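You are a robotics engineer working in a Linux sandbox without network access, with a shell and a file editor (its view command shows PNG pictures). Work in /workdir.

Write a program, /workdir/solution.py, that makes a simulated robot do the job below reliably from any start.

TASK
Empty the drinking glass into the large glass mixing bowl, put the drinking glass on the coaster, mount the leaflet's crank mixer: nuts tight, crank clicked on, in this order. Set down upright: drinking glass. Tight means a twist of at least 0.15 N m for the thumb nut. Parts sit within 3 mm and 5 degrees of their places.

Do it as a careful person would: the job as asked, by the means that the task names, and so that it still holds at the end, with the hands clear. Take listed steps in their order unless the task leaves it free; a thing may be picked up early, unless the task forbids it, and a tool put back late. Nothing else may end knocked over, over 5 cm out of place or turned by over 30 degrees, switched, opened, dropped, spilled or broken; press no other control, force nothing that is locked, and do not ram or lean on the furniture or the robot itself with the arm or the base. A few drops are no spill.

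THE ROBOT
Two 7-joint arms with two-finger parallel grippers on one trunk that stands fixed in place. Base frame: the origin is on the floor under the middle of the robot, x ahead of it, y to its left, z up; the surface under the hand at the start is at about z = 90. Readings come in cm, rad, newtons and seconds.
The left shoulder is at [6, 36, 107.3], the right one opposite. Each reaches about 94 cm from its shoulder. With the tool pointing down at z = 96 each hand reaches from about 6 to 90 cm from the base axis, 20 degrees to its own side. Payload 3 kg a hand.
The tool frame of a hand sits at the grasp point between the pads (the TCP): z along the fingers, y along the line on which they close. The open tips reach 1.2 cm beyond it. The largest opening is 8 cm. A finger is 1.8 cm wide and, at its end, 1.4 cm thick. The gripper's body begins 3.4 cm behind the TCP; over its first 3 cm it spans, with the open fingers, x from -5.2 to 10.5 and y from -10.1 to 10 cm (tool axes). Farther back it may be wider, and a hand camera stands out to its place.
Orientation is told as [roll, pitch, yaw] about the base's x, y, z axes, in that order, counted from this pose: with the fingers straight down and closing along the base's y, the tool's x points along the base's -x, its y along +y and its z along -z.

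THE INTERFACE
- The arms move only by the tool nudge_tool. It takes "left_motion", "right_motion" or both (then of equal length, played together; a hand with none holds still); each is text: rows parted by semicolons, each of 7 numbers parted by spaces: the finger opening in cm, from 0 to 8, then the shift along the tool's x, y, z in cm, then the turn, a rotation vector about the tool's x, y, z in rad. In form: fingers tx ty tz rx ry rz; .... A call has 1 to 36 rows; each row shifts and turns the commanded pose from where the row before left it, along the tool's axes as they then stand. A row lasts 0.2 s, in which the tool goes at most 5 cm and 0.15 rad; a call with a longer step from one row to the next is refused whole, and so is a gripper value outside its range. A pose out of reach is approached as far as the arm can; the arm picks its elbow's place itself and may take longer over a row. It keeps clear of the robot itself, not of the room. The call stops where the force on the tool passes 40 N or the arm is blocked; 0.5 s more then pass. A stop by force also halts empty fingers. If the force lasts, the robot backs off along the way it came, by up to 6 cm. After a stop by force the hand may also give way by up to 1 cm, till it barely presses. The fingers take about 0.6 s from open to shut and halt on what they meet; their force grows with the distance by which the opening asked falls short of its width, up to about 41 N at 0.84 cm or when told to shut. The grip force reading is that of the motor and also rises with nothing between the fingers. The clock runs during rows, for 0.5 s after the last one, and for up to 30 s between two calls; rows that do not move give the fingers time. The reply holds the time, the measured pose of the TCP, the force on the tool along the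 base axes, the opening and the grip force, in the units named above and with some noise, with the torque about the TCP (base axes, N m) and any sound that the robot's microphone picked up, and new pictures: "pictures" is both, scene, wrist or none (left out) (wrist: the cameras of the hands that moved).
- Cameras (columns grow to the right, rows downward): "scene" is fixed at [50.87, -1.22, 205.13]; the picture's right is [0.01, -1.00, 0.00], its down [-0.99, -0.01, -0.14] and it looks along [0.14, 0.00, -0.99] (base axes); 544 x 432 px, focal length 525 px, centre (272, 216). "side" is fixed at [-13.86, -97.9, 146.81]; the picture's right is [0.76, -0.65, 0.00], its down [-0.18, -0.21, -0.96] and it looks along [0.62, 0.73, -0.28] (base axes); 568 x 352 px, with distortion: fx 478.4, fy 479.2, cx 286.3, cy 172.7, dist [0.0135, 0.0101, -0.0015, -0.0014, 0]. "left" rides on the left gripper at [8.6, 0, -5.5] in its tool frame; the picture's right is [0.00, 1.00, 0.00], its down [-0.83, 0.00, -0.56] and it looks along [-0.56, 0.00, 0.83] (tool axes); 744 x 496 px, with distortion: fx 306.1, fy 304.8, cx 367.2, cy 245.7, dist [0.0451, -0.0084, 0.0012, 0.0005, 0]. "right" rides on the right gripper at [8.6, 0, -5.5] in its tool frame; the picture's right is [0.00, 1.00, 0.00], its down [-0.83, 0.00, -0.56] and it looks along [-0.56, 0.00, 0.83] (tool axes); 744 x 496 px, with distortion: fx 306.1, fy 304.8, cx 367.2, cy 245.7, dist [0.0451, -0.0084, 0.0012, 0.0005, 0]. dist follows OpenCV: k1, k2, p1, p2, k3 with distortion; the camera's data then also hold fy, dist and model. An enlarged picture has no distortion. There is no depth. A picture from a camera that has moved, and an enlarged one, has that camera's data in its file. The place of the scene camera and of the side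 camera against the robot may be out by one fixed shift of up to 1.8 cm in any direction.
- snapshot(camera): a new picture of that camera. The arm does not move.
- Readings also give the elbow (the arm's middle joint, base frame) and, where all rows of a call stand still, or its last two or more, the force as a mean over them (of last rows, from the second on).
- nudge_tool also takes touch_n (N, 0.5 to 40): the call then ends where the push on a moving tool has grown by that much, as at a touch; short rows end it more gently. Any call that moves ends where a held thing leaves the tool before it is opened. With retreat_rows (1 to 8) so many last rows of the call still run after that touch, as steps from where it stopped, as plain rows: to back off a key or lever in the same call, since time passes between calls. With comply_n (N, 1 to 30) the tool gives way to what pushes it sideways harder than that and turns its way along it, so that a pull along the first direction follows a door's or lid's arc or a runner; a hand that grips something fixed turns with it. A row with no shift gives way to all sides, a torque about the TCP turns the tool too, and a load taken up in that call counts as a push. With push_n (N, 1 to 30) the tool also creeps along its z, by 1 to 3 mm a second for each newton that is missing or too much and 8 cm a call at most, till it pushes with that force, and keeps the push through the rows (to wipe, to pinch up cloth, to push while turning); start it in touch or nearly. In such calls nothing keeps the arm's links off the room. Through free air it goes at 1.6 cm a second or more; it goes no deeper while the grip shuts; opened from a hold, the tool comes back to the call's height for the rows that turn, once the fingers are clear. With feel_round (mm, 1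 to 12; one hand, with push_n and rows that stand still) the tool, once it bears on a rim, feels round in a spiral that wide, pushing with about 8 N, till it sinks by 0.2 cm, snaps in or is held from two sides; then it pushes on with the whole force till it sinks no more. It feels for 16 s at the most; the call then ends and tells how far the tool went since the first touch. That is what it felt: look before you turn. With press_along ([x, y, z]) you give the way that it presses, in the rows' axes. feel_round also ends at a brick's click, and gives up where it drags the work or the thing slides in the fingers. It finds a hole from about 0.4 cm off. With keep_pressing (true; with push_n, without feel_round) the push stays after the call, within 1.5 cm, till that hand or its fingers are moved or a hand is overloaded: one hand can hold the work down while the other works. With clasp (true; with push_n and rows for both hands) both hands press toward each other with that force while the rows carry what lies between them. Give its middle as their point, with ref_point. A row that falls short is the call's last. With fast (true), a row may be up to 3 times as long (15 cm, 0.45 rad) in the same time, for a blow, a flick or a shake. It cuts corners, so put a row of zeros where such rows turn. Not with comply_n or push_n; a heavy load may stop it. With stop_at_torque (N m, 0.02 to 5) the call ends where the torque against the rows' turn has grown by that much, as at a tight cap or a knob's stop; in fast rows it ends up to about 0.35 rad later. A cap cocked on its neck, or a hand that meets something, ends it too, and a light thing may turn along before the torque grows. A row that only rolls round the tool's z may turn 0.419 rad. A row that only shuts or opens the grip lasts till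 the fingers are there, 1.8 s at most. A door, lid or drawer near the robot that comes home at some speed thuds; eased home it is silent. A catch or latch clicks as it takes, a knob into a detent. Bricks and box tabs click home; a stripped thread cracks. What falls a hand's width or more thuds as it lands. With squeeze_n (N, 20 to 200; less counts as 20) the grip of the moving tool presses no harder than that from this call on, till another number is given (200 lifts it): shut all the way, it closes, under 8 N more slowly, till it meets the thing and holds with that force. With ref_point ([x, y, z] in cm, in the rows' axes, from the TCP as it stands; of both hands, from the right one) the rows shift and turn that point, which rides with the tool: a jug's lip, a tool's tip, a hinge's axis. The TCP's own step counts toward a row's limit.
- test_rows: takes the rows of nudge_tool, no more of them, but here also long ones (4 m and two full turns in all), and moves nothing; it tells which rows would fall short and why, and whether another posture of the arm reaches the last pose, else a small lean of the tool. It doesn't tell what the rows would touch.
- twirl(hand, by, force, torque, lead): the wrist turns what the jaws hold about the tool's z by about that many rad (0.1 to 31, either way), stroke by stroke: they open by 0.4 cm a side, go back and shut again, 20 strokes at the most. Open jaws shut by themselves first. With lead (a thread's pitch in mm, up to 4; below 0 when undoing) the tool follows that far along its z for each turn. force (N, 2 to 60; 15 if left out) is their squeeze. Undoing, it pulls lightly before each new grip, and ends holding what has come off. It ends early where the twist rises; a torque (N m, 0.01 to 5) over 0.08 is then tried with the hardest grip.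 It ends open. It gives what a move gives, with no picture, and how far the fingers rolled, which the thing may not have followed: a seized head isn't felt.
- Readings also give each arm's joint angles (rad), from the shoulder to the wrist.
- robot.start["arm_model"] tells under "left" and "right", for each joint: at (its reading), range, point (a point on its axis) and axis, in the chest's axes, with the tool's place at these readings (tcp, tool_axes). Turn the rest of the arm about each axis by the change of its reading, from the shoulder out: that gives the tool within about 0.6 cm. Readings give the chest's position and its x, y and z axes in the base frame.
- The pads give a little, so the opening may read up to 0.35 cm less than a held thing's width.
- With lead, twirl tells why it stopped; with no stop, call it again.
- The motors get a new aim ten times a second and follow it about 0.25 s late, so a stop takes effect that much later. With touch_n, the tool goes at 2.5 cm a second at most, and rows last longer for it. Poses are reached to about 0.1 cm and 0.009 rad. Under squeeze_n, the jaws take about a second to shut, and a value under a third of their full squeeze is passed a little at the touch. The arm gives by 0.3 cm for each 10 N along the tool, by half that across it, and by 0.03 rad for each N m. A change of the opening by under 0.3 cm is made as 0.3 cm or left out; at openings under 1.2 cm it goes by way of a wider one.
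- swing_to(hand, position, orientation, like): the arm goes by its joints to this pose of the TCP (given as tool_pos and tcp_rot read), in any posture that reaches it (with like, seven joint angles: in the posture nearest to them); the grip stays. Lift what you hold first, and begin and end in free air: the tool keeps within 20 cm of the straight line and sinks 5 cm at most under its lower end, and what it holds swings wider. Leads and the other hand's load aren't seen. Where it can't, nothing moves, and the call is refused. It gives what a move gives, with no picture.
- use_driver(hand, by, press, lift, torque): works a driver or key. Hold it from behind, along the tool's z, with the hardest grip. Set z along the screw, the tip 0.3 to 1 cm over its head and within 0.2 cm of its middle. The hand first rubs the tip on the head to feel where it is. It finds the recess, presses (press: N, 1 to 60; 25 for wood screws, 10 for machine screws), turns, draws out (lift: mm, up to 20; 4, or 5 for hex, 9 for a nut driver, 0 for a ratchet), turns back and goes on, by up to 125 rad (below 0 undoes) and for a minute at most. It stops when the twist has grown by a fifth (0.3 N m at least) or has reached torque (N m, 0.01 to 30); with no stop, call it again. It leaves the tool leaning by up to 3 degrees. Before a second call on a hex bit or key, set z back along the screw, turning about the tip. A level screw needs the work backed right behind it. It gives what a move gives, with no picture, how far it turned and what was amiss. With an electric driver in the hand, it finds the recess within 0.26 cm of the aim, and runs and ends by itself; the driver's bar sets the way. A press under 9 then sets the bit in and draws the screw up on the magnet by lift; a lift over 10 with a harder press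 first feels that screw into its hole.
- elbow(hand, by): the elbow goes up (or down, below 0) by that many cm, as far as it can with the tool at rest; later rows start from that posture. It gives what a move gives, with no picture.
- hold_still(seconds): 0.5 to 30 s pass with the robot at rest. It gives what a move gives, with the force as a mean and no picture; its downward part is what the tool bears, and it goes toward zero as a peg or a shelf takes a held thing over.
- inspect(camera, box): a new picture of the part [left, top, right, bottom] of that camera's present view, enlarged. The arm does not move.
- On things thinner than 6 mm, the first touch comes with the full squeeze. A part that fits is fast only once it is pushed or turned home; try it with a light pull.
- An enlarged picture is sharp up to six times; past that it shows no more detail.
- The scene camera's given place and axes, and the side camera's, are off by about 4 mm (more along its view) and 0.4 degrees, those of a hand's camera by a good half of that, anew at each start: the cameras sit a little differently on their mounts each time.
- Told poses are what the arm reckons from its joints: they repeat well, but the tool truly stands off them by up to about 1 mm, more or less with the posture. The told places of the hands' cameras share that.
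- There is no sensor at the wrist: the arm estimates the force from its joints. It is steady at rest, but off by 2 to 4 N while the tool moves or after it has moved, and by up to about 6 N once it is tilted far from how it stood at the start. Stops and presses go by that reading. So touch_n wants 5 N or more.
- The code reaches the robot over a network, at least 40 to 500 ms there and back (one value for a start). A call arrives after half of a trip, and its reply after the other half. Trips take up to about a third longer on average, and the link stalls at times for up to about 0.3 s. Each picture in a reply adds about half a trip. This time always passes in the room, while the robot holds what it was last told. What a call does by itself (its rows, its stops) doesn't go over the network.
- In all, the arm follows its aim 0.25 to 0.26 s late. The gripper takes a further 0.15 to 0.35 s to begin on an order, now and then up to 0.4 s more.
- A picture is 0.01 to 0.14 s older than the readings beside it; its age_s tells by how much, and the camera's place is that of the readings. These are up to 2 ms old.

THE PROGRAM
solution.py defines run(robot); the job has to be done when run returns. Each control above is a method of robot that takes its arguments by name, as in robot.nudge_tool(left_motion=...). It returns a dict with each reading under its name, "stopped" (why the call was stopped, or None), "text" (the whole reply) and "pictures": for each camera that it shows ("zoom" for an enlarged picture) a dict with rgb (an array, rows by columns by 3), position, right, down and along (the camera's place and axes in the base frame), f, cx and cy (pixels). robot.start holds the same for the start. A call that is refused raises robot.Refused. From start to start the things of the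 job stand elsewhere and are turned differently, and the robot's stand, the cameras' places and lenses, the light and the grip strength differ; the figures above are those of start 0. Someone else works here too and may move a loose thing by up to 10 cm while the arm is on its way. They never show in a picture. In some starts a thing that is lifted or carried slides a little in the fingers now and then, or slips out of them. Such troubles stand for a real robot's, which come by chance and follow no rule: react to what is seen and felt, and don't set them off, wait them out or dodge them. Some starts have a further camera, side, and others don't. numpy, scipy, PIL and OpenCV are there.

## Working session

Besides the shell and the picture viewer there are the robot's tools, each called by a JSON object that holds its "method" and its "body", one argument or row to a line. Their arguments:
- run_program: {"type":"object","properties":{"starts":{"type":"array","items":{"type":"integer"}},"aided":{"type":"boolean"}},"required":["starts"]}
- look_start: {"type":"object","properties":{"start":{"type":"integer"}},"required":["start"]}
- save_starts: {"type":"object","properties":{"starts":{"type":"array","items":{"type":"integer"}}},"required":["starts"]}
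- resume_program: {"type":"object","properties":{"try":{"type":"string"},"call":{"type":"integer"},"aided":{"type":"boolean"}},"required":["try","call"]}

Start 0 reads:
clock: 0.0
left_tool_pos: [47.74, 8.32, 130.53]
left_tcp_rot: [0.0, -0.001, 0.0]
left_ft_force: [0.0, 0.0, 0.0]
left_moment: [0.0, 0.0, 0.0]
left_opening: 8.0
left_finger_force: 0.0
left_joint angles: [0.449, -0.143, 0.122, 1.628, 0.016, 1.655, 0.571]
left_elbow: [8.78, 33.49, 139.71]
right_tool_pos: [58.64, -37.02, 131.82]
right_tcp_rot: [0.0, -0.002, -0.002]
right_ft_force: [0.0, 0.0, 0.0]
right_moment: [0.0, 0.0, 0.0]
right_opening: 8.0
right_finger_force: 0.1
right_joint angles: [0.002, -0.044, -0.021, 1.48, -0.002, 1.703, -0.017]
right_elbow: [12.9, -36.21, 139.22]
chest position: [-0.02, 0.01, 107.31]
chest axes: [[1.0, -0.0002, 0.0], [0.0002, 1.0, 0.0], [0.0, 0.0, 1.0]]
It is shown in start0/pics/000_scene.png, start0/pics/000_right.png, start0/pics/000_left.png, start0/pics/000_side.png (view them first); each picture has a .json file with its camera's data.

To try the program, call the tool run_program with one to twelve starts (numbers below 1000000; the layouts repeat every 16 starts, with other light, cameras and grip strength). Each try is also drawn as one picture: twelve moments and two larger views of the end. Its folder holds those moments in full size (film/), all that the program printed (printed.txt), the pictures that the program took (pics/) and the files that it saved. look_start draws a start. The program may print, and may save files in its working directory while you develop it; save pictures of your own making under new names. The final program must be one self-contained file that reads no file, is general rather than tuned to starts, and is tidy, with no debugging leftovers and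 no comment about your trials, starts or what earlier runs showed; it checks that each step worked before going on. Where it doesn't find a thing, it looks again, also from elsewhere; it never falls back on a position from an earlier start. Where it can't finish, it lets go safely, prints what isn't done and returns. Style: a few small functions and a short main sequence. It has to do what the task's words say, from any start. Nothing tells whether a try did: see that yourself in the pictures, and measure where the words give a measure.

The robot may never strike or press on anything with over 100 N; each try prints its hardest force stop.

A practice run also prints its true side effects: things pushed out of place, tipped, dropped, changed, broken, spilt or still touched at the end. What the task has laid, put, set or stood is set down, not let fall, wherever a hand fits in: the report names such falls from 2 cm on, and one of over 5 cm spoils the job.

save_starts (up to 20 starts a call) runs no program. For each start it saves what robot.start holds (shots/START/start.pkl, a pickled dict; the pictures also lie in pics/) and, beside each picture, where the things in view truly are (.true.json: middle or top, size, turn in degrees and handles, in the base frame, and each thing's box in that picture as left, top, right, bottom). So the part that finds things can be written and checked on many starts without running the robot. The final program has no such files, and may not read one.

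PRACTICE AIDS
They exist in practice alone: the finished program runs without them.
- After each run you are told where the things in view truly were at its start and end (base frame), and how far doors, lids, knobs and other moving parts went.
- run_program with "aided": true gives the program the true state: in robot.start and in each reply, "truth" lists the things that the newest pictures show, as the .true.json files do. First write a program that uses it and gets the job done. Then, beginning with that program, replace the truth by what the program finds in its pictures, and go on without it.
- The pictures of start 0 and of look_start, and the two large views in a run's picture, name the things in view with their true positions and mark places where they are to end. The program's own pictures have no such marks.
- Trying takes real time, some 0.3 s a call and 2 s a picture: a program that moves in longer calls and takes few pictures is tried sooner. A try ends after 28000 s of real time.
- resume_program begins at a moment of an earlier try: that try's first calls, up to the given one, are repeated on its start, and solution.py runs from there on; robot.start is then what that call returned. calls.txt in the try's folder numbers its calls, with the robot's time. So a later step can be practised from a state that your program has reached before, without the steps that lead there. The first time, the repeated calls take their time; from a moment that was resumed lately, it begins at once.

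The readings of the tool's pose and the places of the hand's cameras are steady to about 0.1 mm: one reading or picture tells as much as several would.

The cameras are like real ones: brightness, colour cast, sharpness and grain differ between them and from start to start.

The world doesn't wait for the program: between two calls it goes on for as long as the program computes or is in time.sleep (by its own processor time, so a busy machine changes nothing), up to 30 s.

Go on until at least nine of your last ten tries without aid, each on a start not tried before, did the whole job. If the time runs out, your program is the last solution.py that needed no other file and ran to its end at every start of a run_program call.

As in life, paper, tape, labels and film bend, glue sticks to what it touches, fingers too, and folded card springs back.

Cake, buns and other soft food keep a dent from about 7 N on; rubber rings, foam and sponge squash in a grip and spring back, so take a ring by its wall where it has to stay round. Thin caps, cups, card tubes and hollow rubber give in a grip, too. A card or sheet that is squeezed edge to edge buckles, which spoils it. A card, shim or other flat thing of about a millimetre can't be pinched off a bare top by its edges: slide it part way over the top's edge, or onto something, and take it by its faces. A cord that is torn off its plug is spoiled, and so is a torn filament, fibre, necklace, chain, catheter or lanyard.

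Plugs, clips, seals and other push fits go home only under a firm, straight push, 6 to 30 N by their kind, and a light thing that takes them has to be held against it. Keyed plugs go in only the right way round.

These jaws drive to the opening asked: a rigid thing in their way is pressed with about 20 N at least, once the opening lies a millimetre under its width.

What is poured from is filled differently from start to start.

```bash
cd /workdir; ls -laR . | head -50; cat start0/pics/*.json; nproc; free -g; python3 -c "import cv2, scipy, numpy; print(cv2.__version__, scipy.__version__, numpy.__version__)"
```

```text
.:
total 16
drwxr-xr-x  4 agent agent 4096 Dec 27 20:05 .
drwxr-xr-x 22 root  root  4096 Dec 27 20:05 ..
drwxr-xr-x  2 agent agent 4096 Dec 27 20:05 pics
drwxr-xr-x  3 agent agent 4096 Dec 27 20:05 start0

./pics:
total 8
drwxr-xr-x 2 agent agent 4096 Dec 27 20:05 .
drwxr-xr-x 4 agent agent 4096 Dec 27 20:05 ..

./start0:
total 12
drwxr-xr-x 3 agent agent 4096 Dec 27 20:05 .
drwxr-xr-x 4 agent agent 4096 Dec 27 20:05 ..
drwxr-xr-x 2 agent agent 4096 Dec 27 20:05 pics

./start0/pics:
total 1652
drwxr-xr-x 2 agent agent   4096 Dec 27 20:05 .
drwxr-xr-x 3 agent agent   4096 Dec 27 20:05 ..
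-rw-r--r-- 1 agent agent    263 Jan  1  1970 000_left.json
-rw-r--r-- 1 agent agent 466780 Jan  1  1970 000_left.png
-rw-r--r-- 1 agent agent    272 Jan  1  1970 000_right.json
-rw-r--r-- 1 agent agent 504268 Jan  1  1970 000_right.png
-rw-r--r-- 1 agent agent    193 Jan  1  1970 000_scene.json
-rw-r--r-- 1 agent agent 395450 Jan  1  1970 000_scene.png
-rw-r--r-- 1 agent agent    276 Jan  1  1970 000_side.json
-rw-r--r-- 1 agent agent 291853 Jan  1  1970 000_side.png
{"position": [39.2, 8.38, 135.92], "right": [0.001, 1.0, 0.0007], "down": [0.826, -0.0012, 0.5637], "along": [0.5637, 0.0, -0.826], "f": 306.1, "cx": 367.2, "cy": 245.7, "fy": 304.8, "dist": [0.0451, -0.0084, 0.0012, 0.0005, 0], "model": "radial", "age_s": 0.036}{"position": [50.1, -37.07, 137.25], "right": [0.0026, 1.0, -0.0003], "down": [0.8261, -0.002, 0.5636], "along": [0.5636, -0.0017, -0.8261], "f": 306.1, "cx": 367.2, "cy": 245.7, "fy": 304.8, "dist": [0.0451, -0.0084, 0.0012, 0.0005, 0], "model": "radial", "age_s": 0.024}{"position": [50.87, -1.22, 205.13], "right": [0.0056, -1.0, 0.0], "down": [-0.9904, -0.0056, -0.1383], "along": [0.1383, 0.0008, -0.9904], "f": 525.1, "cx": 272.0, "cy": 216.0, "age_s": 0.033}{"position": [-13.86, -97.9, 146.81], "right": [0.7607, -0.6491, 0.0], "down": [-0.1819, -0.2131, -0.9599], "along": [0.6231, 0.7302, -0.2802], "f": 478.4, "cx": 286.3, "cy": 172.7, "fy": 479.2, "dist": [0.0135, 0.0101, -0.0015, -0.0014, 0], "model": "radial", "age_s": 0.044}2
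               total        used        free      shared  buff/cache   available
Mem:               3           0           3           0           0           3
Swap:              0           0           0
4.12.0 1.16.1 2.3.5
```

View /workdir/start0/pics/000_scene.png

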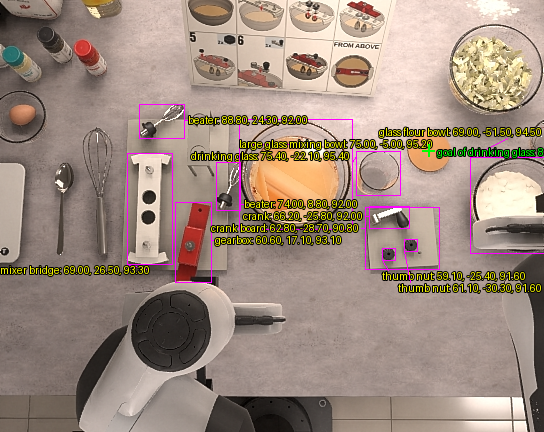

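View /workdir/start0/pics/000_right.png

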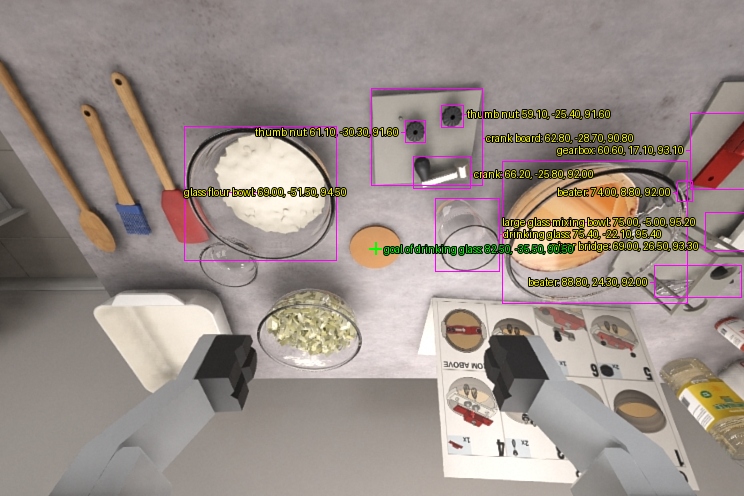

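View /workdir/start0/pics/000_left.png

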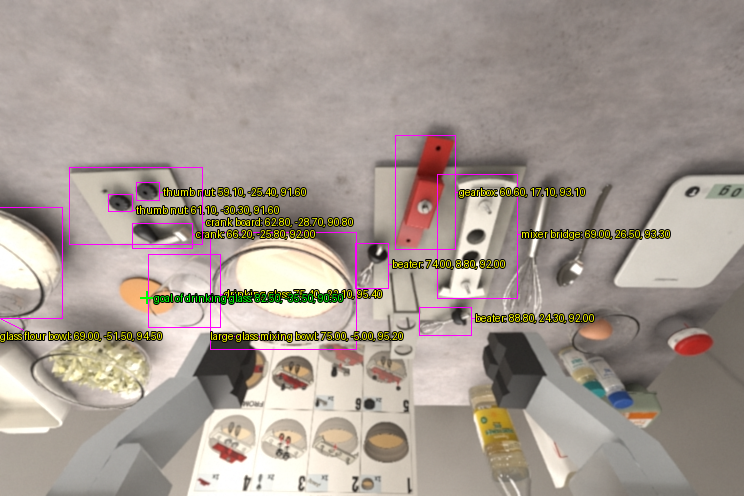

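View /workdir/start0/pics/000_side.png

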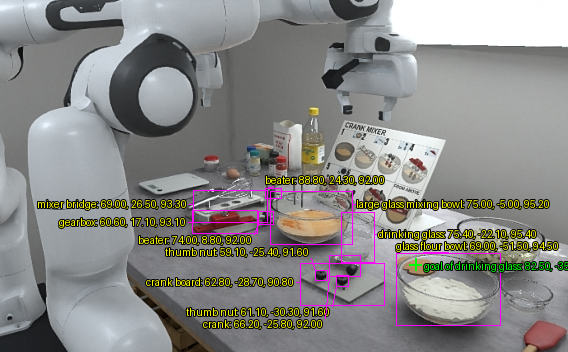

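{"method": "save_starts", "body": {
  "starts": [0,1,2,3,4,5,6,7,8,9,10,11,12,13,14,15]
}}

```text
shots/0: start.pkl, pics/000_scene.true.json, pics/000_right.true.json, pics/000_left.true.json, pics/000_side.true.json
shots/1: start.pkl, pics/000_scene.true.json, pics/000_right.true.json, pics/000_left.true.json, pics/000_side.true.json
shots/2: start.pkl, pics/000_scene.true.json, pics/000_right.true.json, pics/000_left.true.json, pics/000_side.true.json
shots/3: start.pkl, pics/000_scene.true.json, pics/000_right.true.json, pics/000_left.true.json, pics/000_side.true.json
shots/4: start.pkl, pics/000_scene.true.json, pics/000_right.true.json, pics/000_left.true.json, pics/000_side.true.json
shots/5: start.pkl, pics/000_scene.true.json, pics/000_right.true.json, pics/000_left.true.json, pics/000_side.true.json
shots/6: start.pkl, pics/000_scene.true.json, pics/000_right.true.json, pics/000_left.true.json, pics/000_side.true.json
shots/7: start.pkl, pics/000_scene.true.json, pics/000_right.true.json, pics/000_left.true.json, pics/000_side.true.json
shots/8: start.pkl, pics/000_scene.true.json, pics/000_right.true.json, pics/000_left.true.json, pics/000_side.true.json
shots/9: start.pkl, pics/000_scene.true.json, pics/000_right.true.json, pics/000_left.true.json, pics/000_side.true.json
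shots/10: start.pkl, pics/000_scene.true.json, pics/000_right.true.json, pics/000_left.true.json, pics/000_side.true.json
shots/11: start.pkl, pics/000_scene.true.json, pics/000_right.true.json, pics/000_left.true.json, pics/000_side.true.json
shots/12: start.pkl, pics/000_scene.true.json, pics/000_right.true.json, pics/000_left.true.json, pics/000_side.true.json
shots/13: start.pkl, pics/000_scene.true.json, pics/000_right.true.json, pics/000_left.true.json, pics/000_side.true.json
shots/14: start.pkl, pics/000_scene.true.json, pics/000_right.true.json, pics/000_left.true.json, pics/000_side.true.json
shots/15: start.pkl, pics/000_scene.true.json, pics/000_right.true.json, pics/000_left.true.json, pics/000_side.true.json
```

```bash
cd /workdir; ls -R shots | head -40; cat shots/0/pics/*scene*.true.json; python3 - <<'E'
import pickle
s=pickle.load(open('shots/0/start.pkl','rb'))
for k,v in s.items():
    if k=='pictures':
        for c,p in v.items(): print(c,{a:(b.shape if a=='rgb' else b) for a,b in p.items()})
    else: print(k,v)
E
```

```text
shots:
0
1
10
11
12
13
14
15
2
3
4
5
6
7
8
9

shots/0:
pics
start.pkl

shots/0/pics:
000_left.json
000_left.png
000_left.true.json
000_right.json
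000_right.png
000_right.true.json
000_scene.json
000_scene.png
000_scene.true.json
000_side.json
000_side.png
000_side.true.json

shots/1:
pics
start.pkl

{"time_s": 0.0, "things": [{"name": "drinking glass", "centre": [75.4, -22.1, 95.4], "size": [8.2, 8.2, 10.8], "yaw": -91.0, "tilt": 0, "foot_top_z": [90.0, 100.8], "box": [356, 151, 400, 195]}, {"name": "large glass mixing bowl", "centre": [75.0, -5.0, 95.2], "size": [22.8, 22.8, 10.3], "yaw": -90.0, "tilt": 0, "foot_top_z": [90.0, 100.3], "box": [239, 119, 352, 229]}, {"name": "coaster", "top": [82.5, -35.5, 90.5], "size": [8.0, 8.0], "yaw": -105.0}, {"name": "mixer bridge", "centre": [69.0, 26.5, 93.3], "size": [24.4, 8.7, 5.0], "yaw": 0.0, "tilt": 0, "foot_top_z": [90.8, 95.8], "box": [127, 153, 172, 264]}, {"name": "beater", "centre": [74.0, 8.8, 92.0], "size": [3.8, 3.8, 11.9], "yaw": 107.0, "tilt": 81, "foot_top_z": [88.8, 95.2], "box": [216, 162, 240, 210]}, {"name": "beater", "centre": [88.8, 24.3, 92.0], "size": [3.8, 3.8, 11.9], "yaw": -138.0, "tilt": 81, "foot_top_z": [88.8, 95.2], "box": [139, 104, 184, 138]}, {"name": "gearbox", "centre": [60.6, 17.1, 93.1], "size": [19.2, 4.1, 4.7], "yaw": 169.0, "tilt": 0, "foot_top_z": [90.8, 95.5], "box": [175, 202, 211, 282]}, {"name": "thumb nut", "centre": [59.1, -25.4, 91.6], "size": [2.7, 2.7, 1.6], "yaw": -87.0, "tilt": 0, "foot_top_z": [90.8, 92.4], "box": [382, 248, 395, 260]}, {"name": "thumb nut", "centre": [61.1, -30.3, 91.6], "size": [2.7, 2.7, 1.6], "yaw": 165.0, "tilt": 0, "foot_top_z": [90.8, 92.4], "box": [404, 239, 417, 251]}, {"name": "crank", "centre": [66.2, -25.8, 92.0], "size": [7.9, 2.4, 4.6], "yaw": -70.0, "tilt": 82, "foot_top_z": [90.3, 93.8], "box": [369, 206, 409, 228]}, {"name": "glass flour bowl", "centre": [69.0, -51.5, 94.5], "size": [19.8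, 19.8, 9.0], "yaw": -70.0, "tilt": 0, "foot_top_z": [90.0, 99.0], "box": [470, 157, 544, 253]}, {"name": "crank board", "centre": [62.8, -28.7, 90.8], "size": [15.0, 13.0, 1.6], "yaw": -87.0, "tilt": 0, "foot_top_z": [90.0, 91.6], "box": [365, 207, 439, 269]}]}stopped None
text clock: 0.0
left_tool_pos: [47.74, 8.32, 130.53]
left_tcp_rot: [0.0, -0.001, 0.0]
left_ft_force: [0.0, 0.0, 0.0]
left_moment: [0.0, 0.0, 0.0]
left_opening: 8.0
left_finger_force: 0.0
left_joint angles: [0.449, -0.143, 0.122, 1.628, 0.016, 1.655, 0.571]
left_elbow: [8.78, 33.49, 139.71]
right_tool_pos: [58.64, -37.02, 131.82]
right_tcp_rot: [0.0, -0.002, -0.002]
right_ft_force: [0.0, 0.0, 0.0]
right_moment: [0.0, 0.0, 0.0]
right_opening: 8.0
right_finger_force: 0.1
right_joint angles: [0.002, -0.044, -0.021, 1.48, -0.002, 1.703, -0.017]
right_elbow: [12.9, -36.21, 139.22]
chest position: [-0.02, 0.01, 107.31]
chest axes: [[1.0, -0.0002, 0.0], [0.0002, 1.0, 0.0], [0.0, 0.0, 1.0]]
clock 0.0
left_tool_pos [47.74, 8.32, 130.53]
left_tcp_rot [0.0, -0.001, 0.0]
left_ft_force [0.0, 0.0, 0.0]
left_moment [0.0, 0.0, 0.0]
left_opening 8.0
left_finger_force 0.0
left_joint angles [0.449, -0.143, 0.122, 1.628, 0.016, 1.655, 0.571]
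left_elbow [8.78, 33.49, 139.71]
right_tool_pos [58.64, -37.02, 131.82]
right_tcp_rot [0.0, -0.002, -0.002]
right_ft_force [0.0, 0.0, 0.0]
right_moment [0.0, 0.0, 0.0]
right_opening 8.0
right_finger_force 0.1
right_joint angles [0.002, -0.044, -0.021, 1.48, -0.002, 1.703, -0.017]
right_elbow [12.9, -36.21, 139.22]
chest position [-0.02, 0.01, 107.31]
chest axes [[1.0, -0.0002, 0.0], [0.0002, 1.0, 0.0], [0.0, 0.0, 1.0]]
scene {'position': array([ 50.87,  -1.22, 205.13]), 'right': array([ 0.0056, -1.    ,  0.    ]), 'down': array([-0.9904, -0.0056, -0.1383]), 'along': array([ 1.383e-01,  8.000e-04, -9.904e-01]), 'f': 525.1, 'cx': 272.0, 'cy': 216.0, 'age_s': 0.033, 'rgb': (432, 544, 3)}
right {'position': array([ 50.1 , -37.07, 137.25]), 'right': array([ 2.6e-03,  1.0e+00, -3.0e-04]), 'down': array([ 0.8261, -0.002 ,  0.5636]), 'along': array([ 0.5636, -0.0017, -0.8261]), 'f': 306.1, 'cx': 367.2, 'cy': 245.7, 'fy': 304.8, 'dist': array([ 0.0451, -0.0084,  0.0012,  0.0005,  0.    ]), 'model': 'radial', 'age_s': 0.024, 'rgb': (496, 744, 3)}
left {'position': array([ 39.2 ,   8.38, 135.92]), 'right': array([1.e-03, 1.e+00, 7.e-04]), 'down': array([ 0.826 , -0.0012,  0.5637]), 'along': array([ 0.5637,  0.    , -0.826 ]), 'f': 306.1, 'cx': 367.2, 'cy': 245.7, 'fy': 304.8, 'dist': array([ 0.0451, -0.0084,  0.0012,  0.0005,  0.    ]), 'model': 'radial', 'age_s': 0.036, 'rgb': (496, 744, 3)}
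side {'position': array([-13.86, -97.9 , 146.81]), 'right': array([ 0.7607, -0.6491,  0.    ]), 'down': array([-0.1819, -0.2131, -0.9599]), 'along': array([ 0.6231,  0.7302, -0.2802]), 'f': 478.4, 'cx': 286.3, 'cy': 172.7, 'fy': 479.2, 'dist': array([ 0.0135,  0.0101, -0.0015, -0.0014,  0.    ]), 'model': 'radial', 'age_s': 0.044, 'rgb': (352, 568, 3)}
arm_model {'left': {'at': [0.44838, -0.14312, 0.12287, 1.62822, 0.01641, 1.6544, 0.5709], 'range': [[-2.86234, 2.86234], [-1.72788, 1.72788], [-2.86234, 2.86234], [0.10472, 3.03687], [-2.86234, 2.86234], [-0.57596, 3.12414], [-3.64774, 2.07694]], 'point': [[6.0, 36.0, 0.0], [6.0, 36.0, 0.0], [1.94, 37.95, 31.28], [8.8, 33.53, 32.44], [40.32, 13.09, 43.91], [40.32, 13.09, 43.91], [47.74, 8.33, 33.22]], 'axis': [[0.0, 0.0, -1.0], [0.4335, 0.9011, 0.0], [0.1285, -0.0618, -0.9898], [0.5396, 0.8417, 0.0175], [-0.838, 0.539, -0.0846], [0.5409, 0.8411, 0.0012], [-0.0015, -0.0005, 1.0]], 'slides': [False, False, False, False, False, False, False], 'tcp': [47.75, 8.34, 23.22], 'tool_axes': [[-1.0, 0.0005, -0.0015], [0.0005, 1.0, 0.0005], [0.0015, 0.0005, -1.0]]}, 'right': {'at': [0.0014, -0.04381, -0.02007, 1.48091, -0.00105, 1.70292, -0.0171], 'range': [[-2.86234, 2.86234], [-1.72788, 1.72788], [-2.86234, 2.86234], [0.10472, 3.03687], [-2.86234, 2.86234], [-0.57596, 3.12414], [-3.64774, 2.07694]], 'point': [[6.0, -36.0, 0.0], [6.0, -36.0, 0.0], [4.62, -36.0, 31.57], [12.86, -36.16, 31.93], [49.81, -36.86, 45.23], [49.81, -36.86, 45.23], [58.62, -37.03, 34.54]], 'axis': [[0.0, 0.0, 1.0], [-0.0014, 1.0, 0.0], [-0.0438, -0.0001, 0.999], [0.0187, 0.9998, 0.0009], [0.9909, -0.0187, 0.1333], [0.0188, 0.9998, -0.0001], [0.0015, -0.0002, -1.0]], 'slides': [False, False, False, False, False, False, False], 'tcp': [58.64, -37.03, 24.54], 'tool_axes':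 [[-1.0, 0.0017, -0.0015], [0.0017, 1.0, -0.0002], [0.0015, -0.0002, -1.0]]}}
```

```bash
cd /workdir; python3 - <<'E'
from PIL import Image
for k in range(2):
    W=Image.new('RGB',(544*3,432*3))
    for i in range(9):
        s=k*9+i
        if s>15: break
        W.paste(Image.open(f'shots/{s}/pics/000_scene.png'),((i%3)*544,(i//3)*432))
    W.save(f'pics/m{k}.png')
import json,glob
for s in range(16):
    T={}
    for f in glob.glob(f'shots/{s}/pics/*.true.json'):
        for t in json.load(open(f))['things']:
            T[(t['name'],tuple(t.get('centre',t.get('top'))))]=t
    print('==',s)
    for k in sorted(T):
        t=T[k]; print('  ',k,t['size'],t['yaw'],t.get('tilt'),{a:b for a,b in t.items() if a not in('name','centre','top','size','yaw','tilt','box')})
E
```

```text
== 0
   ('beater', (74.0, 8.8, 92.0)) [3.8, 3.8, 11.9] 107.0 81 {'foot_top_z': [88.8, 95.2]}
   ('beater', (88.8, 24.3, 92.0)) [3.8, 3.8, 11.9] -138.0 81 {'foot_top_z': [88.8, 95.2]}
   ('coaster', (82.5, -35.5, 90.5)) [8.0, 8.0] -105.0 None {}
   ('crank', (66.2, -25.8, 92.0)) [7.9, 2.4, 4.6] -70.0 82 {'foot_top_z': [90.3, 93.8]}
   ('crank board', (62.8, -28.7, 90.8)) [15.0, 13.0, 1.6] -87.0 0 {'foot_top_z': [90.0, 91.6]}
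   ('drinking glass', (75.4, -22.1, 95.4)) [8.2, 8.2, 10.8] -91.0 0 {'foot_top_z': [90.0, 100.8]}
   ('gearbox', (60.6, 17.1, 93.1)) [19.2, 4.1, 4.7] 169.0 0 {'foot_top_z': [90.8, 95.5]}
   ('glass flour bowl', (69.0, -51.5, 94.5)) [19.8, 19.8, 9.0] -70.0 0 {'foot_top_z': [90.0, 99.0]}
   ('large glass mixing bowl', (75.0, -5.0, 95.2)) [22.8, 22.8, 10.3] -90.0 0 {'foot_top_z': [90.0, 100.3]}
   ('mixer bridge', (69.0, 26.5, 93.3)) [24.4, 8.7, 5.0] 0.0 0 {'foot_top_z': [90.8, 95.8]}
   ('thumb nut', (59.1, -25.4, 91.6)) [2.7, 2.7, 1.6] -87.0 0 {'foot_top_z': [90.8, 92.4]}
   ('thumb nut', (61.1, -30.3, 91.6)) [2.7, 2.7, 1.6] 165.0 0 {'foot_top_z': [90.8, 92.4]}
== 1
   ('beater', (75.3, 45.1, 92.4)) [3.8, 3.8, 11.9] -179.0 86 {'foot_top_z': [90.2, 94.7]}
   ('beater', (79.4, 28.6, 91.6)) [3.8, 3.8, 11.9] 146.0 86 {'foot_top_z': [88.7, 94.5]}
   ('coaster', (69.9, -18.4, 90.5)) [8.0, 8.0] -117.0 None {}
   ('crank', (55.7, -8.9, 93.1)) [7.9, 2.4, 4.6] -87.0 0 {'foot_top_z': [90.8, 95.4]}
   ('crank board', (52.7, -9.0, 90.8)) [15.0, 13.0, 1.6] -87.0 0 {'foot_top_z': [90.0, 91.6]}
   ('drinking glass', (66.4, -2.8, 95.4)) [8.2, 8.2, 10.8] -90.0 0 {'foot_top_z': [90.0, 100.8]}
   ('gearbox', (55.9, 36.0, 93.1)) [19.2, 4.1, 4.7] 0.0 0 {'foot_top_z': [90.8, 95.5]}
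   ('large glass mixing bowl', (59.0, 15.2, 95.2)) [22.8, 22.8, 10.3] -92.0 0 {'foot_top_z': [90.0, 100.3]}
   ('mixer bridge', (59.0, 46.5, 93.3)) [24.4, 8.7, 5.0] 0.0 0 {'foot_top_z': [90.8, 95.8]}
   ('thumb nut', (49.0, -5.7, 91.6)) [2.7, 2.7, 1.6] -87.0 0 {'foot_top_z': [90.8, 92.4]}
   ('thumb nut', (51.1, -10.6, 91.6)) [2.7, 2.7, 1.6] -1.0 0 {'foot_top_z': [90.8, 92.4]}
== 2
   ('beater', (73.8, 14.7, 97.4)) [3.8, 3.8, 11.9] -90.0 0 {'foot_top_z': [91.4, 103.3]}
   ('beater', (82.2, 21.3, 92.0)) [3.8, 3.8, 11.9] 79.0 92 {'foot_top_z': [89.4, 94.6]}
   ('coaster', (74.6, -36.8, 90.3)) [9.6, 9.6, 0.6] -96.0 0 {'foot_top_z': [90.0, 90.6]}
   ('coaster', (74.6, -36.8, 90.5)) [8.0, 8.0] -96.0 None {}
   ('crank', (61.9, -34.0, 91.8)) [7.9, 2.4, 4.6] -170.0 81 {'foot_top_z': [90.3, 93.4]}
   ('crank board', (57.2, -29.5, 90.8)) [15.0, 13.0, 1.6] -90.0 0 {'foot_top_z': [90.0, 91.6]}
   ('drinking glass', (70.6, -22.9, 95.4)) [8.2, 8.2, 10.8] -80.0 0 {'foot_top_z': [90.0, 100.8]}
   ('gearbox', (58.7, 13.3, 93.1)) [19.2, 4.1, 4.7] -169.0 0 {'foot_top_z': [90.8, 95.5]}
   ('glass flour bowl', (64.0, -51.5, 94.5)) [19.8, 19.8, 9.0] -70.0 0 {'foot_top_z': [90.0, 99.0]}
   ('large glass mixing bowl', (70.0, -5.0, 95.2)) [22.8, 22.8, 10.3] -90.0 0 {'foot_top_z': [90.0, 100.3]}
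   ('mixer bridge', (63.9, 26.4, 93.3)) [24.4, 8.7, 5.0] 0.0 0 {'foot_top_z': [90.8, 95.8]}
   ('thumb nut', (53.7, -33.0, 91.6)) [2.7, 2.7, 1.6] -90.0 0 {'foot_top_z': [90.8, 92.4]}
   ('thumb nut', (53.7, -26.0, 91.6)) [2.7, 2.7, 1.6] -90.0 0 {'foot_top_z': [90.8, 92.4]}
== 3
   ('beater', (60.6, 1.3, 91.7)) [3.8, 3.8, 11.9] 19.0 86 {'foot_top_z': [89.4, 93.9]}
   ('beater', (61.3, 17.1, 92.1)) [3.8, 3.8, 11.9] 39.0 92 {'foot_top_z': [89.2, 95.0]}
   ('coaster', (85.4, -27.7, 90.5)) [8.0, 8.0] -102.0 None {}
   ('crank', (63.9, -18.1, 92.0)) [7.9, 2.4, 4.6] -75.0 82 {'foot_top_z': [90.3, 93.8]}
   ('drinking glass', (78.6, -12.5, 95.4)) [8.2, 8.2, 10.8] -86.0 0 {'foot_top_z': [90.0, 100.8]}
   ('gearbox', (65.9, 26.0, 93.1)) [19.2, 4.1, 4.7] 0.0 0 {'foot_top_z': [90.8, 95.5]}
   ('large glass mixing bowl', (75.0, 5.0, 95.2)) [22.8, 22.8, 10.3] -90.0 0 {'foot_top_z': [90.0, 100.3]}
   ('mixer bridge', (69.0, 36.5, 93.3)) [24.4, 8.7, 5.0] 0.0 0 {'foot_top_z': [90.8, 95.8]}
   ('thumb nut', (58.0, -15.9, 91.6)) [2.7, 2.7, 1.6] -85.0 0 {'foot_top_z': [90.8, 92.4]}
   ('thumb nut', (58.6, -22.8, 91.6)) [2.7, 2.7, 1.6] -85.0 0 {'foot_top_z': [90.8, 92.4]}
== 4
   ('beater', (74.9, 34.3, 97.4)) [3.8, 3.8, 11.9] -91.0 0 {'foot_top_z': [91.4, 103.3]}
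   ('beater', (81.7, 34.3, 97.4)) [3.8, 3.8, 11.9] -91.0 0 {'foot_top_z': [91.4, 103.3]}
   ('coaster', (72.5, -19.7, 90.5)) [8.0, 8.0] -95.0 None {}
   ('crank', (60.8, -5.7, 92.0)) [7.9, 2.4, 4.6] -124.0 82 {'foot_top_z': [90.3, 93.7]}
   ('crank board', (57.5, -7.7, 90.8)) [15.0, 13.0, 1.6] -81.0 0 {'foot_top_z': [90.0, 91.6]}
   ('drinking glass', (73.4, -3.3, 95.4)) [8.2, 8.2, 10.8] -83.0 0 {'foot_top_z': [90.0, 100.8]}
   ('gearbox', (61.9, 35.6, 93.1)) [19.2, 4.1, 4.7] -1.0 0 {'foot_top_z': [90.8, 95.5]}
   ('glass flour bowl', (64.0, -31.5, 94.5)) [19.8, 19.8, 9.0] -70.0 0 {'foot_top_z': [90.0, 99.0]}
   ('large glass mixing bowl', (70.0, 15.0, 95.2)) [22.8, 22.8, 10.3] -90.0 0 {'foot_top_z': [90.0, 100.3]}
   ('mixer bridge', (65.1, 46.1, 93.3)) [24.4, 8.7, 5.0] -1.0 0 {'foot_top_z': [90.8, 95.8]}
   ('thumb nut', (53.5, -4.8, 91.6)) [2.7, 2.7, 1.6] -81.0 0 {'foot_top_z': [90.8, 92.4]}
   ('thumb nut', (54.6, -11.7, 91.6)) [2.7, 2.7, 1.6] -81.0 0 {'foot_top_z': [90.8, 92.4]}
== 5
   ('beater', (77.8, 9.0, 91.7)) [3.8, 3.8, 11.9] 12.0 87 {'foot_top_z': [89.5, 93.9]}
   ('beater', (82.6, 23.3, 92.2)) [3.8, 3.8, 11.9] 107.0 83 {'foot_top_z': [89.1, 95.2]}
   ('coaster', (79.8, -32.4, 90.5)) [8.0, 8.0] -120.0 None {}
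   ('crank', (59.0, -20.7, 92.0)) [7.9, 2.4, 4.6] 88.0 82 {'foot_top_z': [90.3, 93.8]}
   ('drinking glass', (82.2, -15.8, 95.4)) [8.2, 8.2, 10.8] -154.0 0 {'foot_top_z': [90.0, 100.8]}
   ('gearbox', (60.9, 21.0, 93.1)) [19.2, 4.1, 4.7] 0.0 0 {'foot_top_z': [90.8, 95.5]}
   ('large glass mixing bowl', (53.2, -0.8, 95.2)) [22.8, 22.8, 10.3] 0.0 0 {'foot_top_z': [90.0, 100.3]}
   ('mixer bridge', (64.0, 31.5, 93.3)) [24.4, 8.7, 5.0] 0.0 0 {'foot_top_z': [90.8, 95.8]}
   ('thumb nut', (53.1, -26.6, 91.6)) [2.7, 2.7, 1.6] -92.0 0 {'foot_top_z': [90.8, 92.4]}
   ('thumb nut', (53.4, -19.6, 91.6)) [2.7, 2.7, 1.6] -92.0 0 {'foot_top_z': [90.8, 92.4]}
== 6
   ('beater', (76.1, 14.0, 97.4)) [3.8, 3.8, 11.9] -90.0 0 {'foot_top_z': [91.4, 103.3]}
   ('beater', (78.3, 22.5, 92.1)) [3.8, 3.8, 11.9] -84.0 82 {'foot_top_z': [89.4, 94.9]}
   ('coaster', (77.7, -36.8, 90.5)) [8.0, 8.0] -64.0 None {}
   ('crank', (59.0, -24.0, 92.0)) [7.9, 2.4, 4.6] -61.0 82 {'foot_top_z': [90.3, 93.8]}
   ('drinking glass', (78.7, -22.2, 95.4)) [8.2, 8.2, 10.8] -177.0 0 {'foot_top_z': [90.0, 100.8]}
   ('gearbox', (56.3, 15.3, 93.1)) [19.2, 4.1, 4.7] 0.0 0 {'foot_top_z': [90.8, 95.5]}
   ('large glass mixing bowl', (70.0, -5.0, 95.2)) [22.8, 22.8, 10.3] -90.0 0 {'foot_top_z': [90.0, 100.3]}
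   ('mixer board', (62.9, 20.3, 95.6)) [23.0, 34.0, 11.2] -90.0 0 {'foot_top_z': [90.0, 101.2]}
   ('mixer bridge', (59.4, 25.8, 93.3)) [24.4, 8.7, 5.0] 0.0 0 {'foot_top_z': [90.8, 95.8]}
   ('thumb nut', (53.0, -28.0, 91.6)) [2.7, 2.7, 1.6] -97.0 0 {'foot_top_z': [90.8, 92.4]}
   ('thumb nut', (53.9, -32.3, 91.6)) [2.7, 2.7, 1.6] -76.0 0 {'foot_top_z': [90.8, 92.4]}
== 7
   ('beater', (75.7, 14.8, 97.4)) [3.8, 3.8, 11.9] -90.0 0 {'foot_top_z': [91.4, 103.3]}
   ('beater', (78.7, -0.9, 91.7)) [3.8, 3.8, 11.9] 1.0 86 {'foot_top_z': [89.4, 93.9]}
   ('coaster', (68.5, -37.2, 90.5)) [8.0, 8.0] -84.0 None {}
   ('crank', (55.4, -28.3, 93.1)) [7.9, 2.4, 4.6] -81.0 0 {'foot_top_z': [90.8, 95.4]}
   ('drinking glass', (74.2, -24.2, 95.4)) [8.2, 8.2, 10.8] -2.0 0 {'foot_top_z': [90.0, 100.8]}
   ('gearbox', (48.8, 14.7, 93.1)) [19.2, 4.1, 4.7] -6.0 0 {'foot_top_z': [90.8, 95.5]}
   ('large glass mixing bowl', (63.6, -3.8, 95.2)) [22.8, 22.8, 10.3] 2.0 0 {'foot_top_z': [90.0, 100.3]}
   ('mixer bridge', (59.0, 26.5, 93.3)) [24.4, 8.7, 5.0] 0.0 0 {'foot_top_z': [90.8, 95.8]}
   ('thumb nut', (48.5, -25.9, 91.6)) [2.7, 2.7, 1.6] -81.0 0 {'foot_top_z': [90.8, 92.4]}
   ('thumb nut', (49.6, -32.8, 91.6)) [2.7, 2.7, 1.6] -81.0 0 {'foot_top_z': [90.8, 92.4]}
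== 8
   ('beater', (68.9, 24.8, 97.4)) [3.8, 3.8, 11.9] -90.0 0 {'foot_top_z': [91.4, 103.3]}
   ('beater', (79.1, 28.8, 92.1)) [3.8, 3.8, 11.9] -134.0 81 {'foot_top_z': [89.2, 94.9]}
   ('coaster', (71.2, -27.1, 90.5)) [8.0, 8.0] -119.0 None {}
   ('crank', (55.8, -15.9, 92.0)) [7.9, 2.4, 4.6] 179.0 82 {'foot_top_z': [90.3, 93.8]}
   ('crank board', (52.3, -18.6, 90.8)) [15.0, 13.0, 1.6] -86.0 0 {'foot_top_z': [90.0, 91.6]}
   ('drinking glass', (69.7, -13.8, 95.4)) [8.2, 8.2, 10.8] -85.0 0 {'foot_top_z': [90.0, 100.8]}
   ('gearbox', (49.2, 22.0, 93.1)) [19.2, 4.1, 4.7] 9.0 0 {'foot_top_z': [90.8, 95.5]}
   ('glass flour bowl', (59.0, -41.5, 94.5)) [19.8, 19.8, 9.0] -70.0 0 {'foot_top_z': [90.0, 99.0]}
   ('large glass mixing bowl', (65.0, 5.0, 95.2)) [22.8, 22.8, 10.3] -90.0 0 {'foot_top_z': [90.0, 100.3]}
   ('mixer bridge', (59.0, 36.5, 93.3)) [24.4, 8.7, 5.0] 0.0 0 {'foot_top_z': [90.8, 95.8]}
   ('thumb nut', (48.5, -15.4, 91.6)) [2.7, 2.7, 1.6] -86.0 0 {'foot_top_z': [90.8, 92.4]}
   ('thumb nut', (49.0, -22.4, 91.6)) [2.7, 2.7, 1.6] -86.0 0 {'foot_top_z': [90.8, 92.4]}
== 9
   ('beater', (68.0, 27.8, 97.1)) [3.8, 3.8, 11.9] 123.0 13 {'foot_top_z': [90.7, 103.4]}
   ('beater', (77.7, 29.6, 92.1)) [3.8, 3.8, 11.9] 110.0 92 {'foot_top_z': [89.9, 94.2]}
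   ('coaster', (69.6, -28.5, 90.5)) [8.0, 8.0] -101.0 None {}
   ('crank', (54.8, -19.2, 93.1)) [7.9, 2.4, 4.6] -94.0 0 {'foot_top_z': [90.8, 95.4]}
   ('drinking glass', (65.9, -14.3, 95.4)) [8.2, 8.2, 10.8] -91.0 0 {'foot_top_z': [90.0, 100.8]}
   ('gearbox', (52.4, 23.3, 93.1)) [19.2, 4.1, 4.7] 180.0 0 {'foot_top_z': [90.8, 95.5]}
   ('large glass mixing bowl', (65.0, 5.0, 95.2)) [22.8, 22.8, 10.3] -90.0 0 {'foot_top_z': [90.0, 100.3]}
   ('mixer board', (62.5, 31.0, 95.6)) [23.0, 34.0, 11.2] -90.0 0 {'foot_top_z': [90.0, 101.2]}
   ('mixer bridge', (59.0, 36.5, 93.3)) [24.4, 8.7, 5.0] 0.0 0 {'foot_top_z': [90.8, 95.8]}
   ('thumb nut', (43.9, -37.1, 90.8)) [2.7, 2.7, 1.6] -169.0 0 {'foot_top_z': [90.0, 91.6]}
   ('thumb nut', (48.6, -15.2, 91.6)) [2.7, 2.7, 1.6] -94.0 0 {'foot_top_z': [90.8, 92.4]}
== 10
   ('beater', (80.2, 21.4, 92.1)) [3.8, 3.8, 11.9] 0.0 92 {'foot_top_z': [89.9, 94.2]}
   ('beater', (81.4, 30.0, 92.4)) [3.8, 3.8, 11.9] -114.0 86 {'foot_top_z': [90.1, 94.7]}
   ('coaster', (80.2, -28.1, 90.5)) [8.0, 8.0] -109.0 None {}
   ('crank', (62.6, -18.0, 92.0)) [7.9, 2.4, 4.6] 116.0 82 {'foot_top_z': [90.3, 93.8]}
   ('crank board', (57.2, -19.5, 90.8)) [15.0, 13.0, 1.6] -90.0 0 {'foot_top_z': [90.0, 91.6]}
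   ('drinking glass', (73.8, -13.8, 95.4)) [8.2, 8.2, 10.8] -97.0 0 {'foot_top_z': [90.0, 100.8]}
   ('gearbox', (60.9, 26.0, 93.1)) [19.2, 4.1, 4.7] 0.0 0 {'foot_top_z': [90.8, 95.5]}
   ('glass flour bowl', (64.0, -41.5, 94.5)) [19.8, 19.8, 9.0] -70.0 0 {'foot_top_z': [90.0, 99.0]}
   ('large glass mixing bowl', (70.0, 5.0, 95.2)) [22.8, 22.8, 10.3] -90.0 0 {'foot_top_z': [90.0, 100.3]}
   ('mixer bridge', (64.0, 36.5, 93.3)) [24.4, 8.7, 5.0] 0.0 0 {'foot_top_z': [90.8, 95.8]}
   ('thumb nut', (53.7, -23.0, 91.6)) [2.7, 2.7, 1.6] -90.0 0 {'foot_top_z': [90.8, 92.4]}
   ('thumb nut', (53.7, -16.0, 91.6)) [2.7, 2.7, 1.6] -90.0 0 {'foot_top_z': [90.8, 92.4]}
== 11
   ('balloon whisk', (67.8, 42.5, 92.2)) [28.1, 6.6, 6.3] 4.0 5 {'foot_top_z': [87.8, 96.7]}
   ('beater', (76.1, 19.6, 97.4)) [3.8, 3.8, 11.9] -90.0 0 {'foot_top_z': [91.4, 103.3]}
   ('beater', (87.6, 30.4, 92.0)) [3.8, 3.8, 11.9] 22.0 93 {'foot_top_z': [89.1, 95.0]}
   ('coaster', (75.0, -31.7, 90.5)) [8.0, 8.0] -94.0 None {}
   ('crank', (59.8, -25.4, 92.0)) [7.9, 2.4, 4.6] 65.0 82 {'foot_top_z': [90.3, 93.8]}
   ('crank board', (57.3, -24.2, 90.8)) [15.0, 13.0, 1.6] -91.0 0 {'foot_top_z': [90.0, 91.6]}
   ('drinking glass', (76.5, -18.3, 95.4)) [8.2, 8.2, 10.8] -99.0 0 {'foot_top_z': [90.0, 100.8]}
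   ('gearbox', (63.1, 20.8, 93.1)) [19.2, 4.1, 4.7] 0.0 0 {'foot_top_z': [90.8, 95.5]}
   ('glass flour bowl', (64.0, -46.5, 94.5)) [19.8, 19.8, 9.0] -70.0 0 {'foot_top_z': [90.0, 99.0]}
   ('large glass mixing bowl', (70.0, 0.0, 95.2)) [22.8, 22.8, 10.3] -90.0 0 {'foot_top_z': [90.0, 100.3]}
   ('mixer board', (69.7, 25.8, 95.6)) [23.0, 34.0, 11.2] -90.0 0 {'foot_top_z': [90.0, 101.2]}
   ('mixer bridge', (66.2, 31.3, 93.3)) [24.4, 8.7, 5.0] 0.0 0 {'foot_top_z': [90.8, 95.8]}
   ('thumb nut', (53.7, -27.6, 91.6)) [2.7, 2.7, 1.6] -91.0 0 {'foot_top_z': [90.8, 92.4]}
   ('thumb nut', (53.9, -20.6, 91.6)) [2.7, 2.7, 1.6] -91.0 0 {'foot_top_z': [90.8, 92.4]}
== 12
   ('beater', (68.9, 24.8, 97.4)) [3.8, 3.8, 11.9] -90.0 0 {'foot_top_z': [91.4, 103.3]}
   ('beater', (75.7, 24.8, 97.4)) [3.8, 3.8, 11.9] -90.0 0 {'foot_top_z': [91.4, 103.3]}
   ('coaster', (69.0, -29.1, 90.5)) [8.0, 8.0] -107.0 None {}
   ('crank', (54.7, -20.6, 92.0)) [7.9, 2.4, 4.6] 174.0 82 {'foot_top_z': [90.3, 93.8]}
   ('crank board', (52.2, -19.5, 90.8)) [15.0, 13.0, 1.6] -90.0 0 {'foot_top_z': [90.0, 91.6]}
   ('drinking glass', (69.5, -13.2, 95.4)) [8.2, 8.2, 10.8] 164.0 0 {'foot_top_z': [90.0, 100.8]}
   ('gearbox', (56.0, 22.7, 93.1)) [19.2, 4.1, 4.7] -162.0 0 {'foot_top_z': [90.8, 95.5]}
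   ('large glass mixing bowl', (65.0, 5.0, 95.2)) [22.8, 22.8, 10.3] -90.0 0 {'foot_top_z': [90.0, 100.3]}
   ('mixer board', (62.5, 31.0, 95.6)) [23.0, 34.0, 11.2] -90.0 0 {'foot_top_z': [90.0, 101.2]}
   ('mixer bridge', (59.0, 36.5, 93.3)) [24.4, 8.7, 5.0] 0.0 0 {'foot_top_z': [90.8, 95.8]}
   ('thumb nut', (47.4, -24.4, 91.6)) [2.7, 2.7, 1.6] 55.0 0 {'foot_top_z': [90.8, 92.4]}
   ('thumb nut', (48.7, -16.0, 91.6)) [2.7, 2.7, 1.6] -90.0 0 {'foot_top_z': [90.8, 92.4]}
== 13
   ('beater', (69.5, 33.0, 92.4)) [3.8, 3.8, 11.9] 114.0 86 {'foot_top_z': [90.2, 94.7]}
   ('beater', (74.3, 17.8, 92.4)) [3.8, 3.8, 11.9] -159.0 86 {'foot_top_z': [89.8, 95.0]}
   ('coaster', (70.4, -31.5, 90.5)) [8.0, 8.0] -117.0 None {}
   ('crank', (56.2, -23.5, 93.1)) [7.9, 2.4, 4.6] -91.0 0 {'foot_top_z': [90.8, 95.4]}
   ('drinking glass', (70.7, -19.3, 95.4)) [8.2, 8.2, 10.8] -91.0 0 {'foot_top_z': [90.0, 100.8]}
   ('gearbox', (72.1, -2.7, 92.3)) [19.2, 4.1, 4.7] -54.0 0 {'foot_top_z': [90.0, 94.7]}
   ('large glass mixing bowl', (50.3, 0.1, 95.2)) [22.8, 22.8, 10.3] -86.0 0 {'foot_top_z': [90.0, 100.3]}
   ('mixer bridge', (51.9, 23.6, 92.9)) [24.4, 8.7, 5.0] 11.0 2 {'foot_top_z': [90.0, 95.8]}
   ('thumb nut', (49.7, -26.9, 91.6)) [2.7, 2.7, 1.6] -91.0 0 {'foot_top_z': [90.8, 92.4]}
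   ('thumb nut', (49.8, -19.9, 91.6)) [2.7, 2.7, 1.6] -91.0 0 {'foot_top_z': [90.8, 92.4]}
== 14
   ('balloon whisk', (62.8, 47.5, 92.2)) [28.1, 6.6, 6.3] 4.0 5 {'foot_top_z': [87.8, 96.7]}
   ('beater', (68.9, 24.8, 97.4)) [3.8, 3.8, 11.9] -90.0 0 {'foot_top_z': [91.4, 103.3]}
   ('beater', (75.7, 24.8, 97.4)) [3.8, 3.8, 11.9] -90.0 0 {'foot_top_z': [91.4, 103.3]}
   ('coaster', (75.5, -24.5, 90.3)) [9.6, 9.6, 0.6] -106.0 0 {'foot_top_z': [90.0, 90.6]}
   ('coaster', (75.5, -24.5, 90.5)) [8.0, 8.0] -106.0 None {}
   ('crank', (57.1, -14.6, 91.9)) [7.9, 2.4, 4.6] -163.0 82 {'foot_top_z': [90.3, 93.6]}
   ('crank board', (53.5, -19.4, 90.8)) [15.0, 13.0, 1.6] -89.0 0 {'foot_top_z': [90.0, 91.6]}
   ('drinking glass', (76.9, -12.6, 95.4)) [8.2, 8.2, 10.8] -94.0 0 {'foot_top_z': [90.0, 100.8]}
   ('gearbox', (55.9, 26.0, 93.1)) [19.2, 4.1, 4.7] 0.0 0 {'foot_top_z': [90.8, 95.5]}
   ('glass flour bowl', (59.0, -41.5, 94.5)) [19.8, 19.8, 9.0] -70.0 0 {'foot_top_z': [90.0, 99.0]}
   ('large glass mixing bowl', (65.0, 5.0, 95.2)) [22.8, 22.8, 10.3] -90.0 0 {'foot_top_z': [90.0, 100.3]}
   ('mixer board', (62.5, 31.0, 95.6)) [23.0, 34.0, 11.2] -90.0 0 {'foot_top_z': [90.0, 101.2]}
   ('mixer bridge', (59.0, 36.5, 93.3)) [24.4, 8.7, 5.0] 0.0 0 {'foot_top_z': [90.8, 95.8]}
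   ('thumb nut', (49.9, -17.6, 91.6)) [2.7, 2.7, 1.6] 10.0 0 {'foot_top_z': [90.8, 92.4]}
   ('thumb nut', (56.4, -21.3, 91.6)) [2.7, 2.7, 1.6] -24.0 0 {'foot_top_z': [90.8, 92.4]}
== 15
   ('beater', (47.0, 9.9, 91.6)) [3.8, 3.8, 11.9] -40.0 87 {'foot_top_z': [89.0, 94.3]}
   ('beater', (79.1, 28.9, 92.0)) [3.8, 3.8, 11.9] 47.0 93 {'foot_top_z': [89.1, 95.0]}
   ('coaster', (70.0, -33.1, 90.5)) [8.0, 8.0] -64.0 None {}
   ('crank', (54.9, -24.0, 93.1)) [7.9, 2.4, 4.6] -86.0 0 {'foot_top_z': [90.8, 95.4]}
   ('drinking glass', (68.5, -18.2, 95.4)) [8.2, 8.2, 10.8] -86.0 0 {'foot_top_z': [90.0, 100.8]}
   ('gearbox', (55.9, 21.0, 93.1)) [19.2, 4.1, 4.7] 0.0 0 {'foot_top_z': [90.8, 95.5]}
   ('glass flour bowl', (59.0, -46.5, 94.5)) [19.8, 19.8, 9.0] -70.0 0 {'foot_top_z': [90.0, 99.0]}
   ('large glass mixing bowl', (65.0, 0.0, 95.2)) [22.8, 22.8, 10.3] -90.0 0 {'foot_top_z': [90.0, 100.3]}
   ('mixer bridge', (59.0, 31.5, 93.3)) [24.4, 8.7, 5.0] 0.0 0 {'foot_top_z': [90.8, 95.8]}
   ('thumb nut', (48.1, -21.0, 91.6)) [2.7, 2.7, 1.6] -86.0 0 {'foot_top_z': [90.8, 92.4]}
   ('thumb nut', (50.7, -25.1, 91.6)) [2.7, 2.7, 1.6] 110.0 0 {'foot_top_z': [90.8, 92.4]}
```

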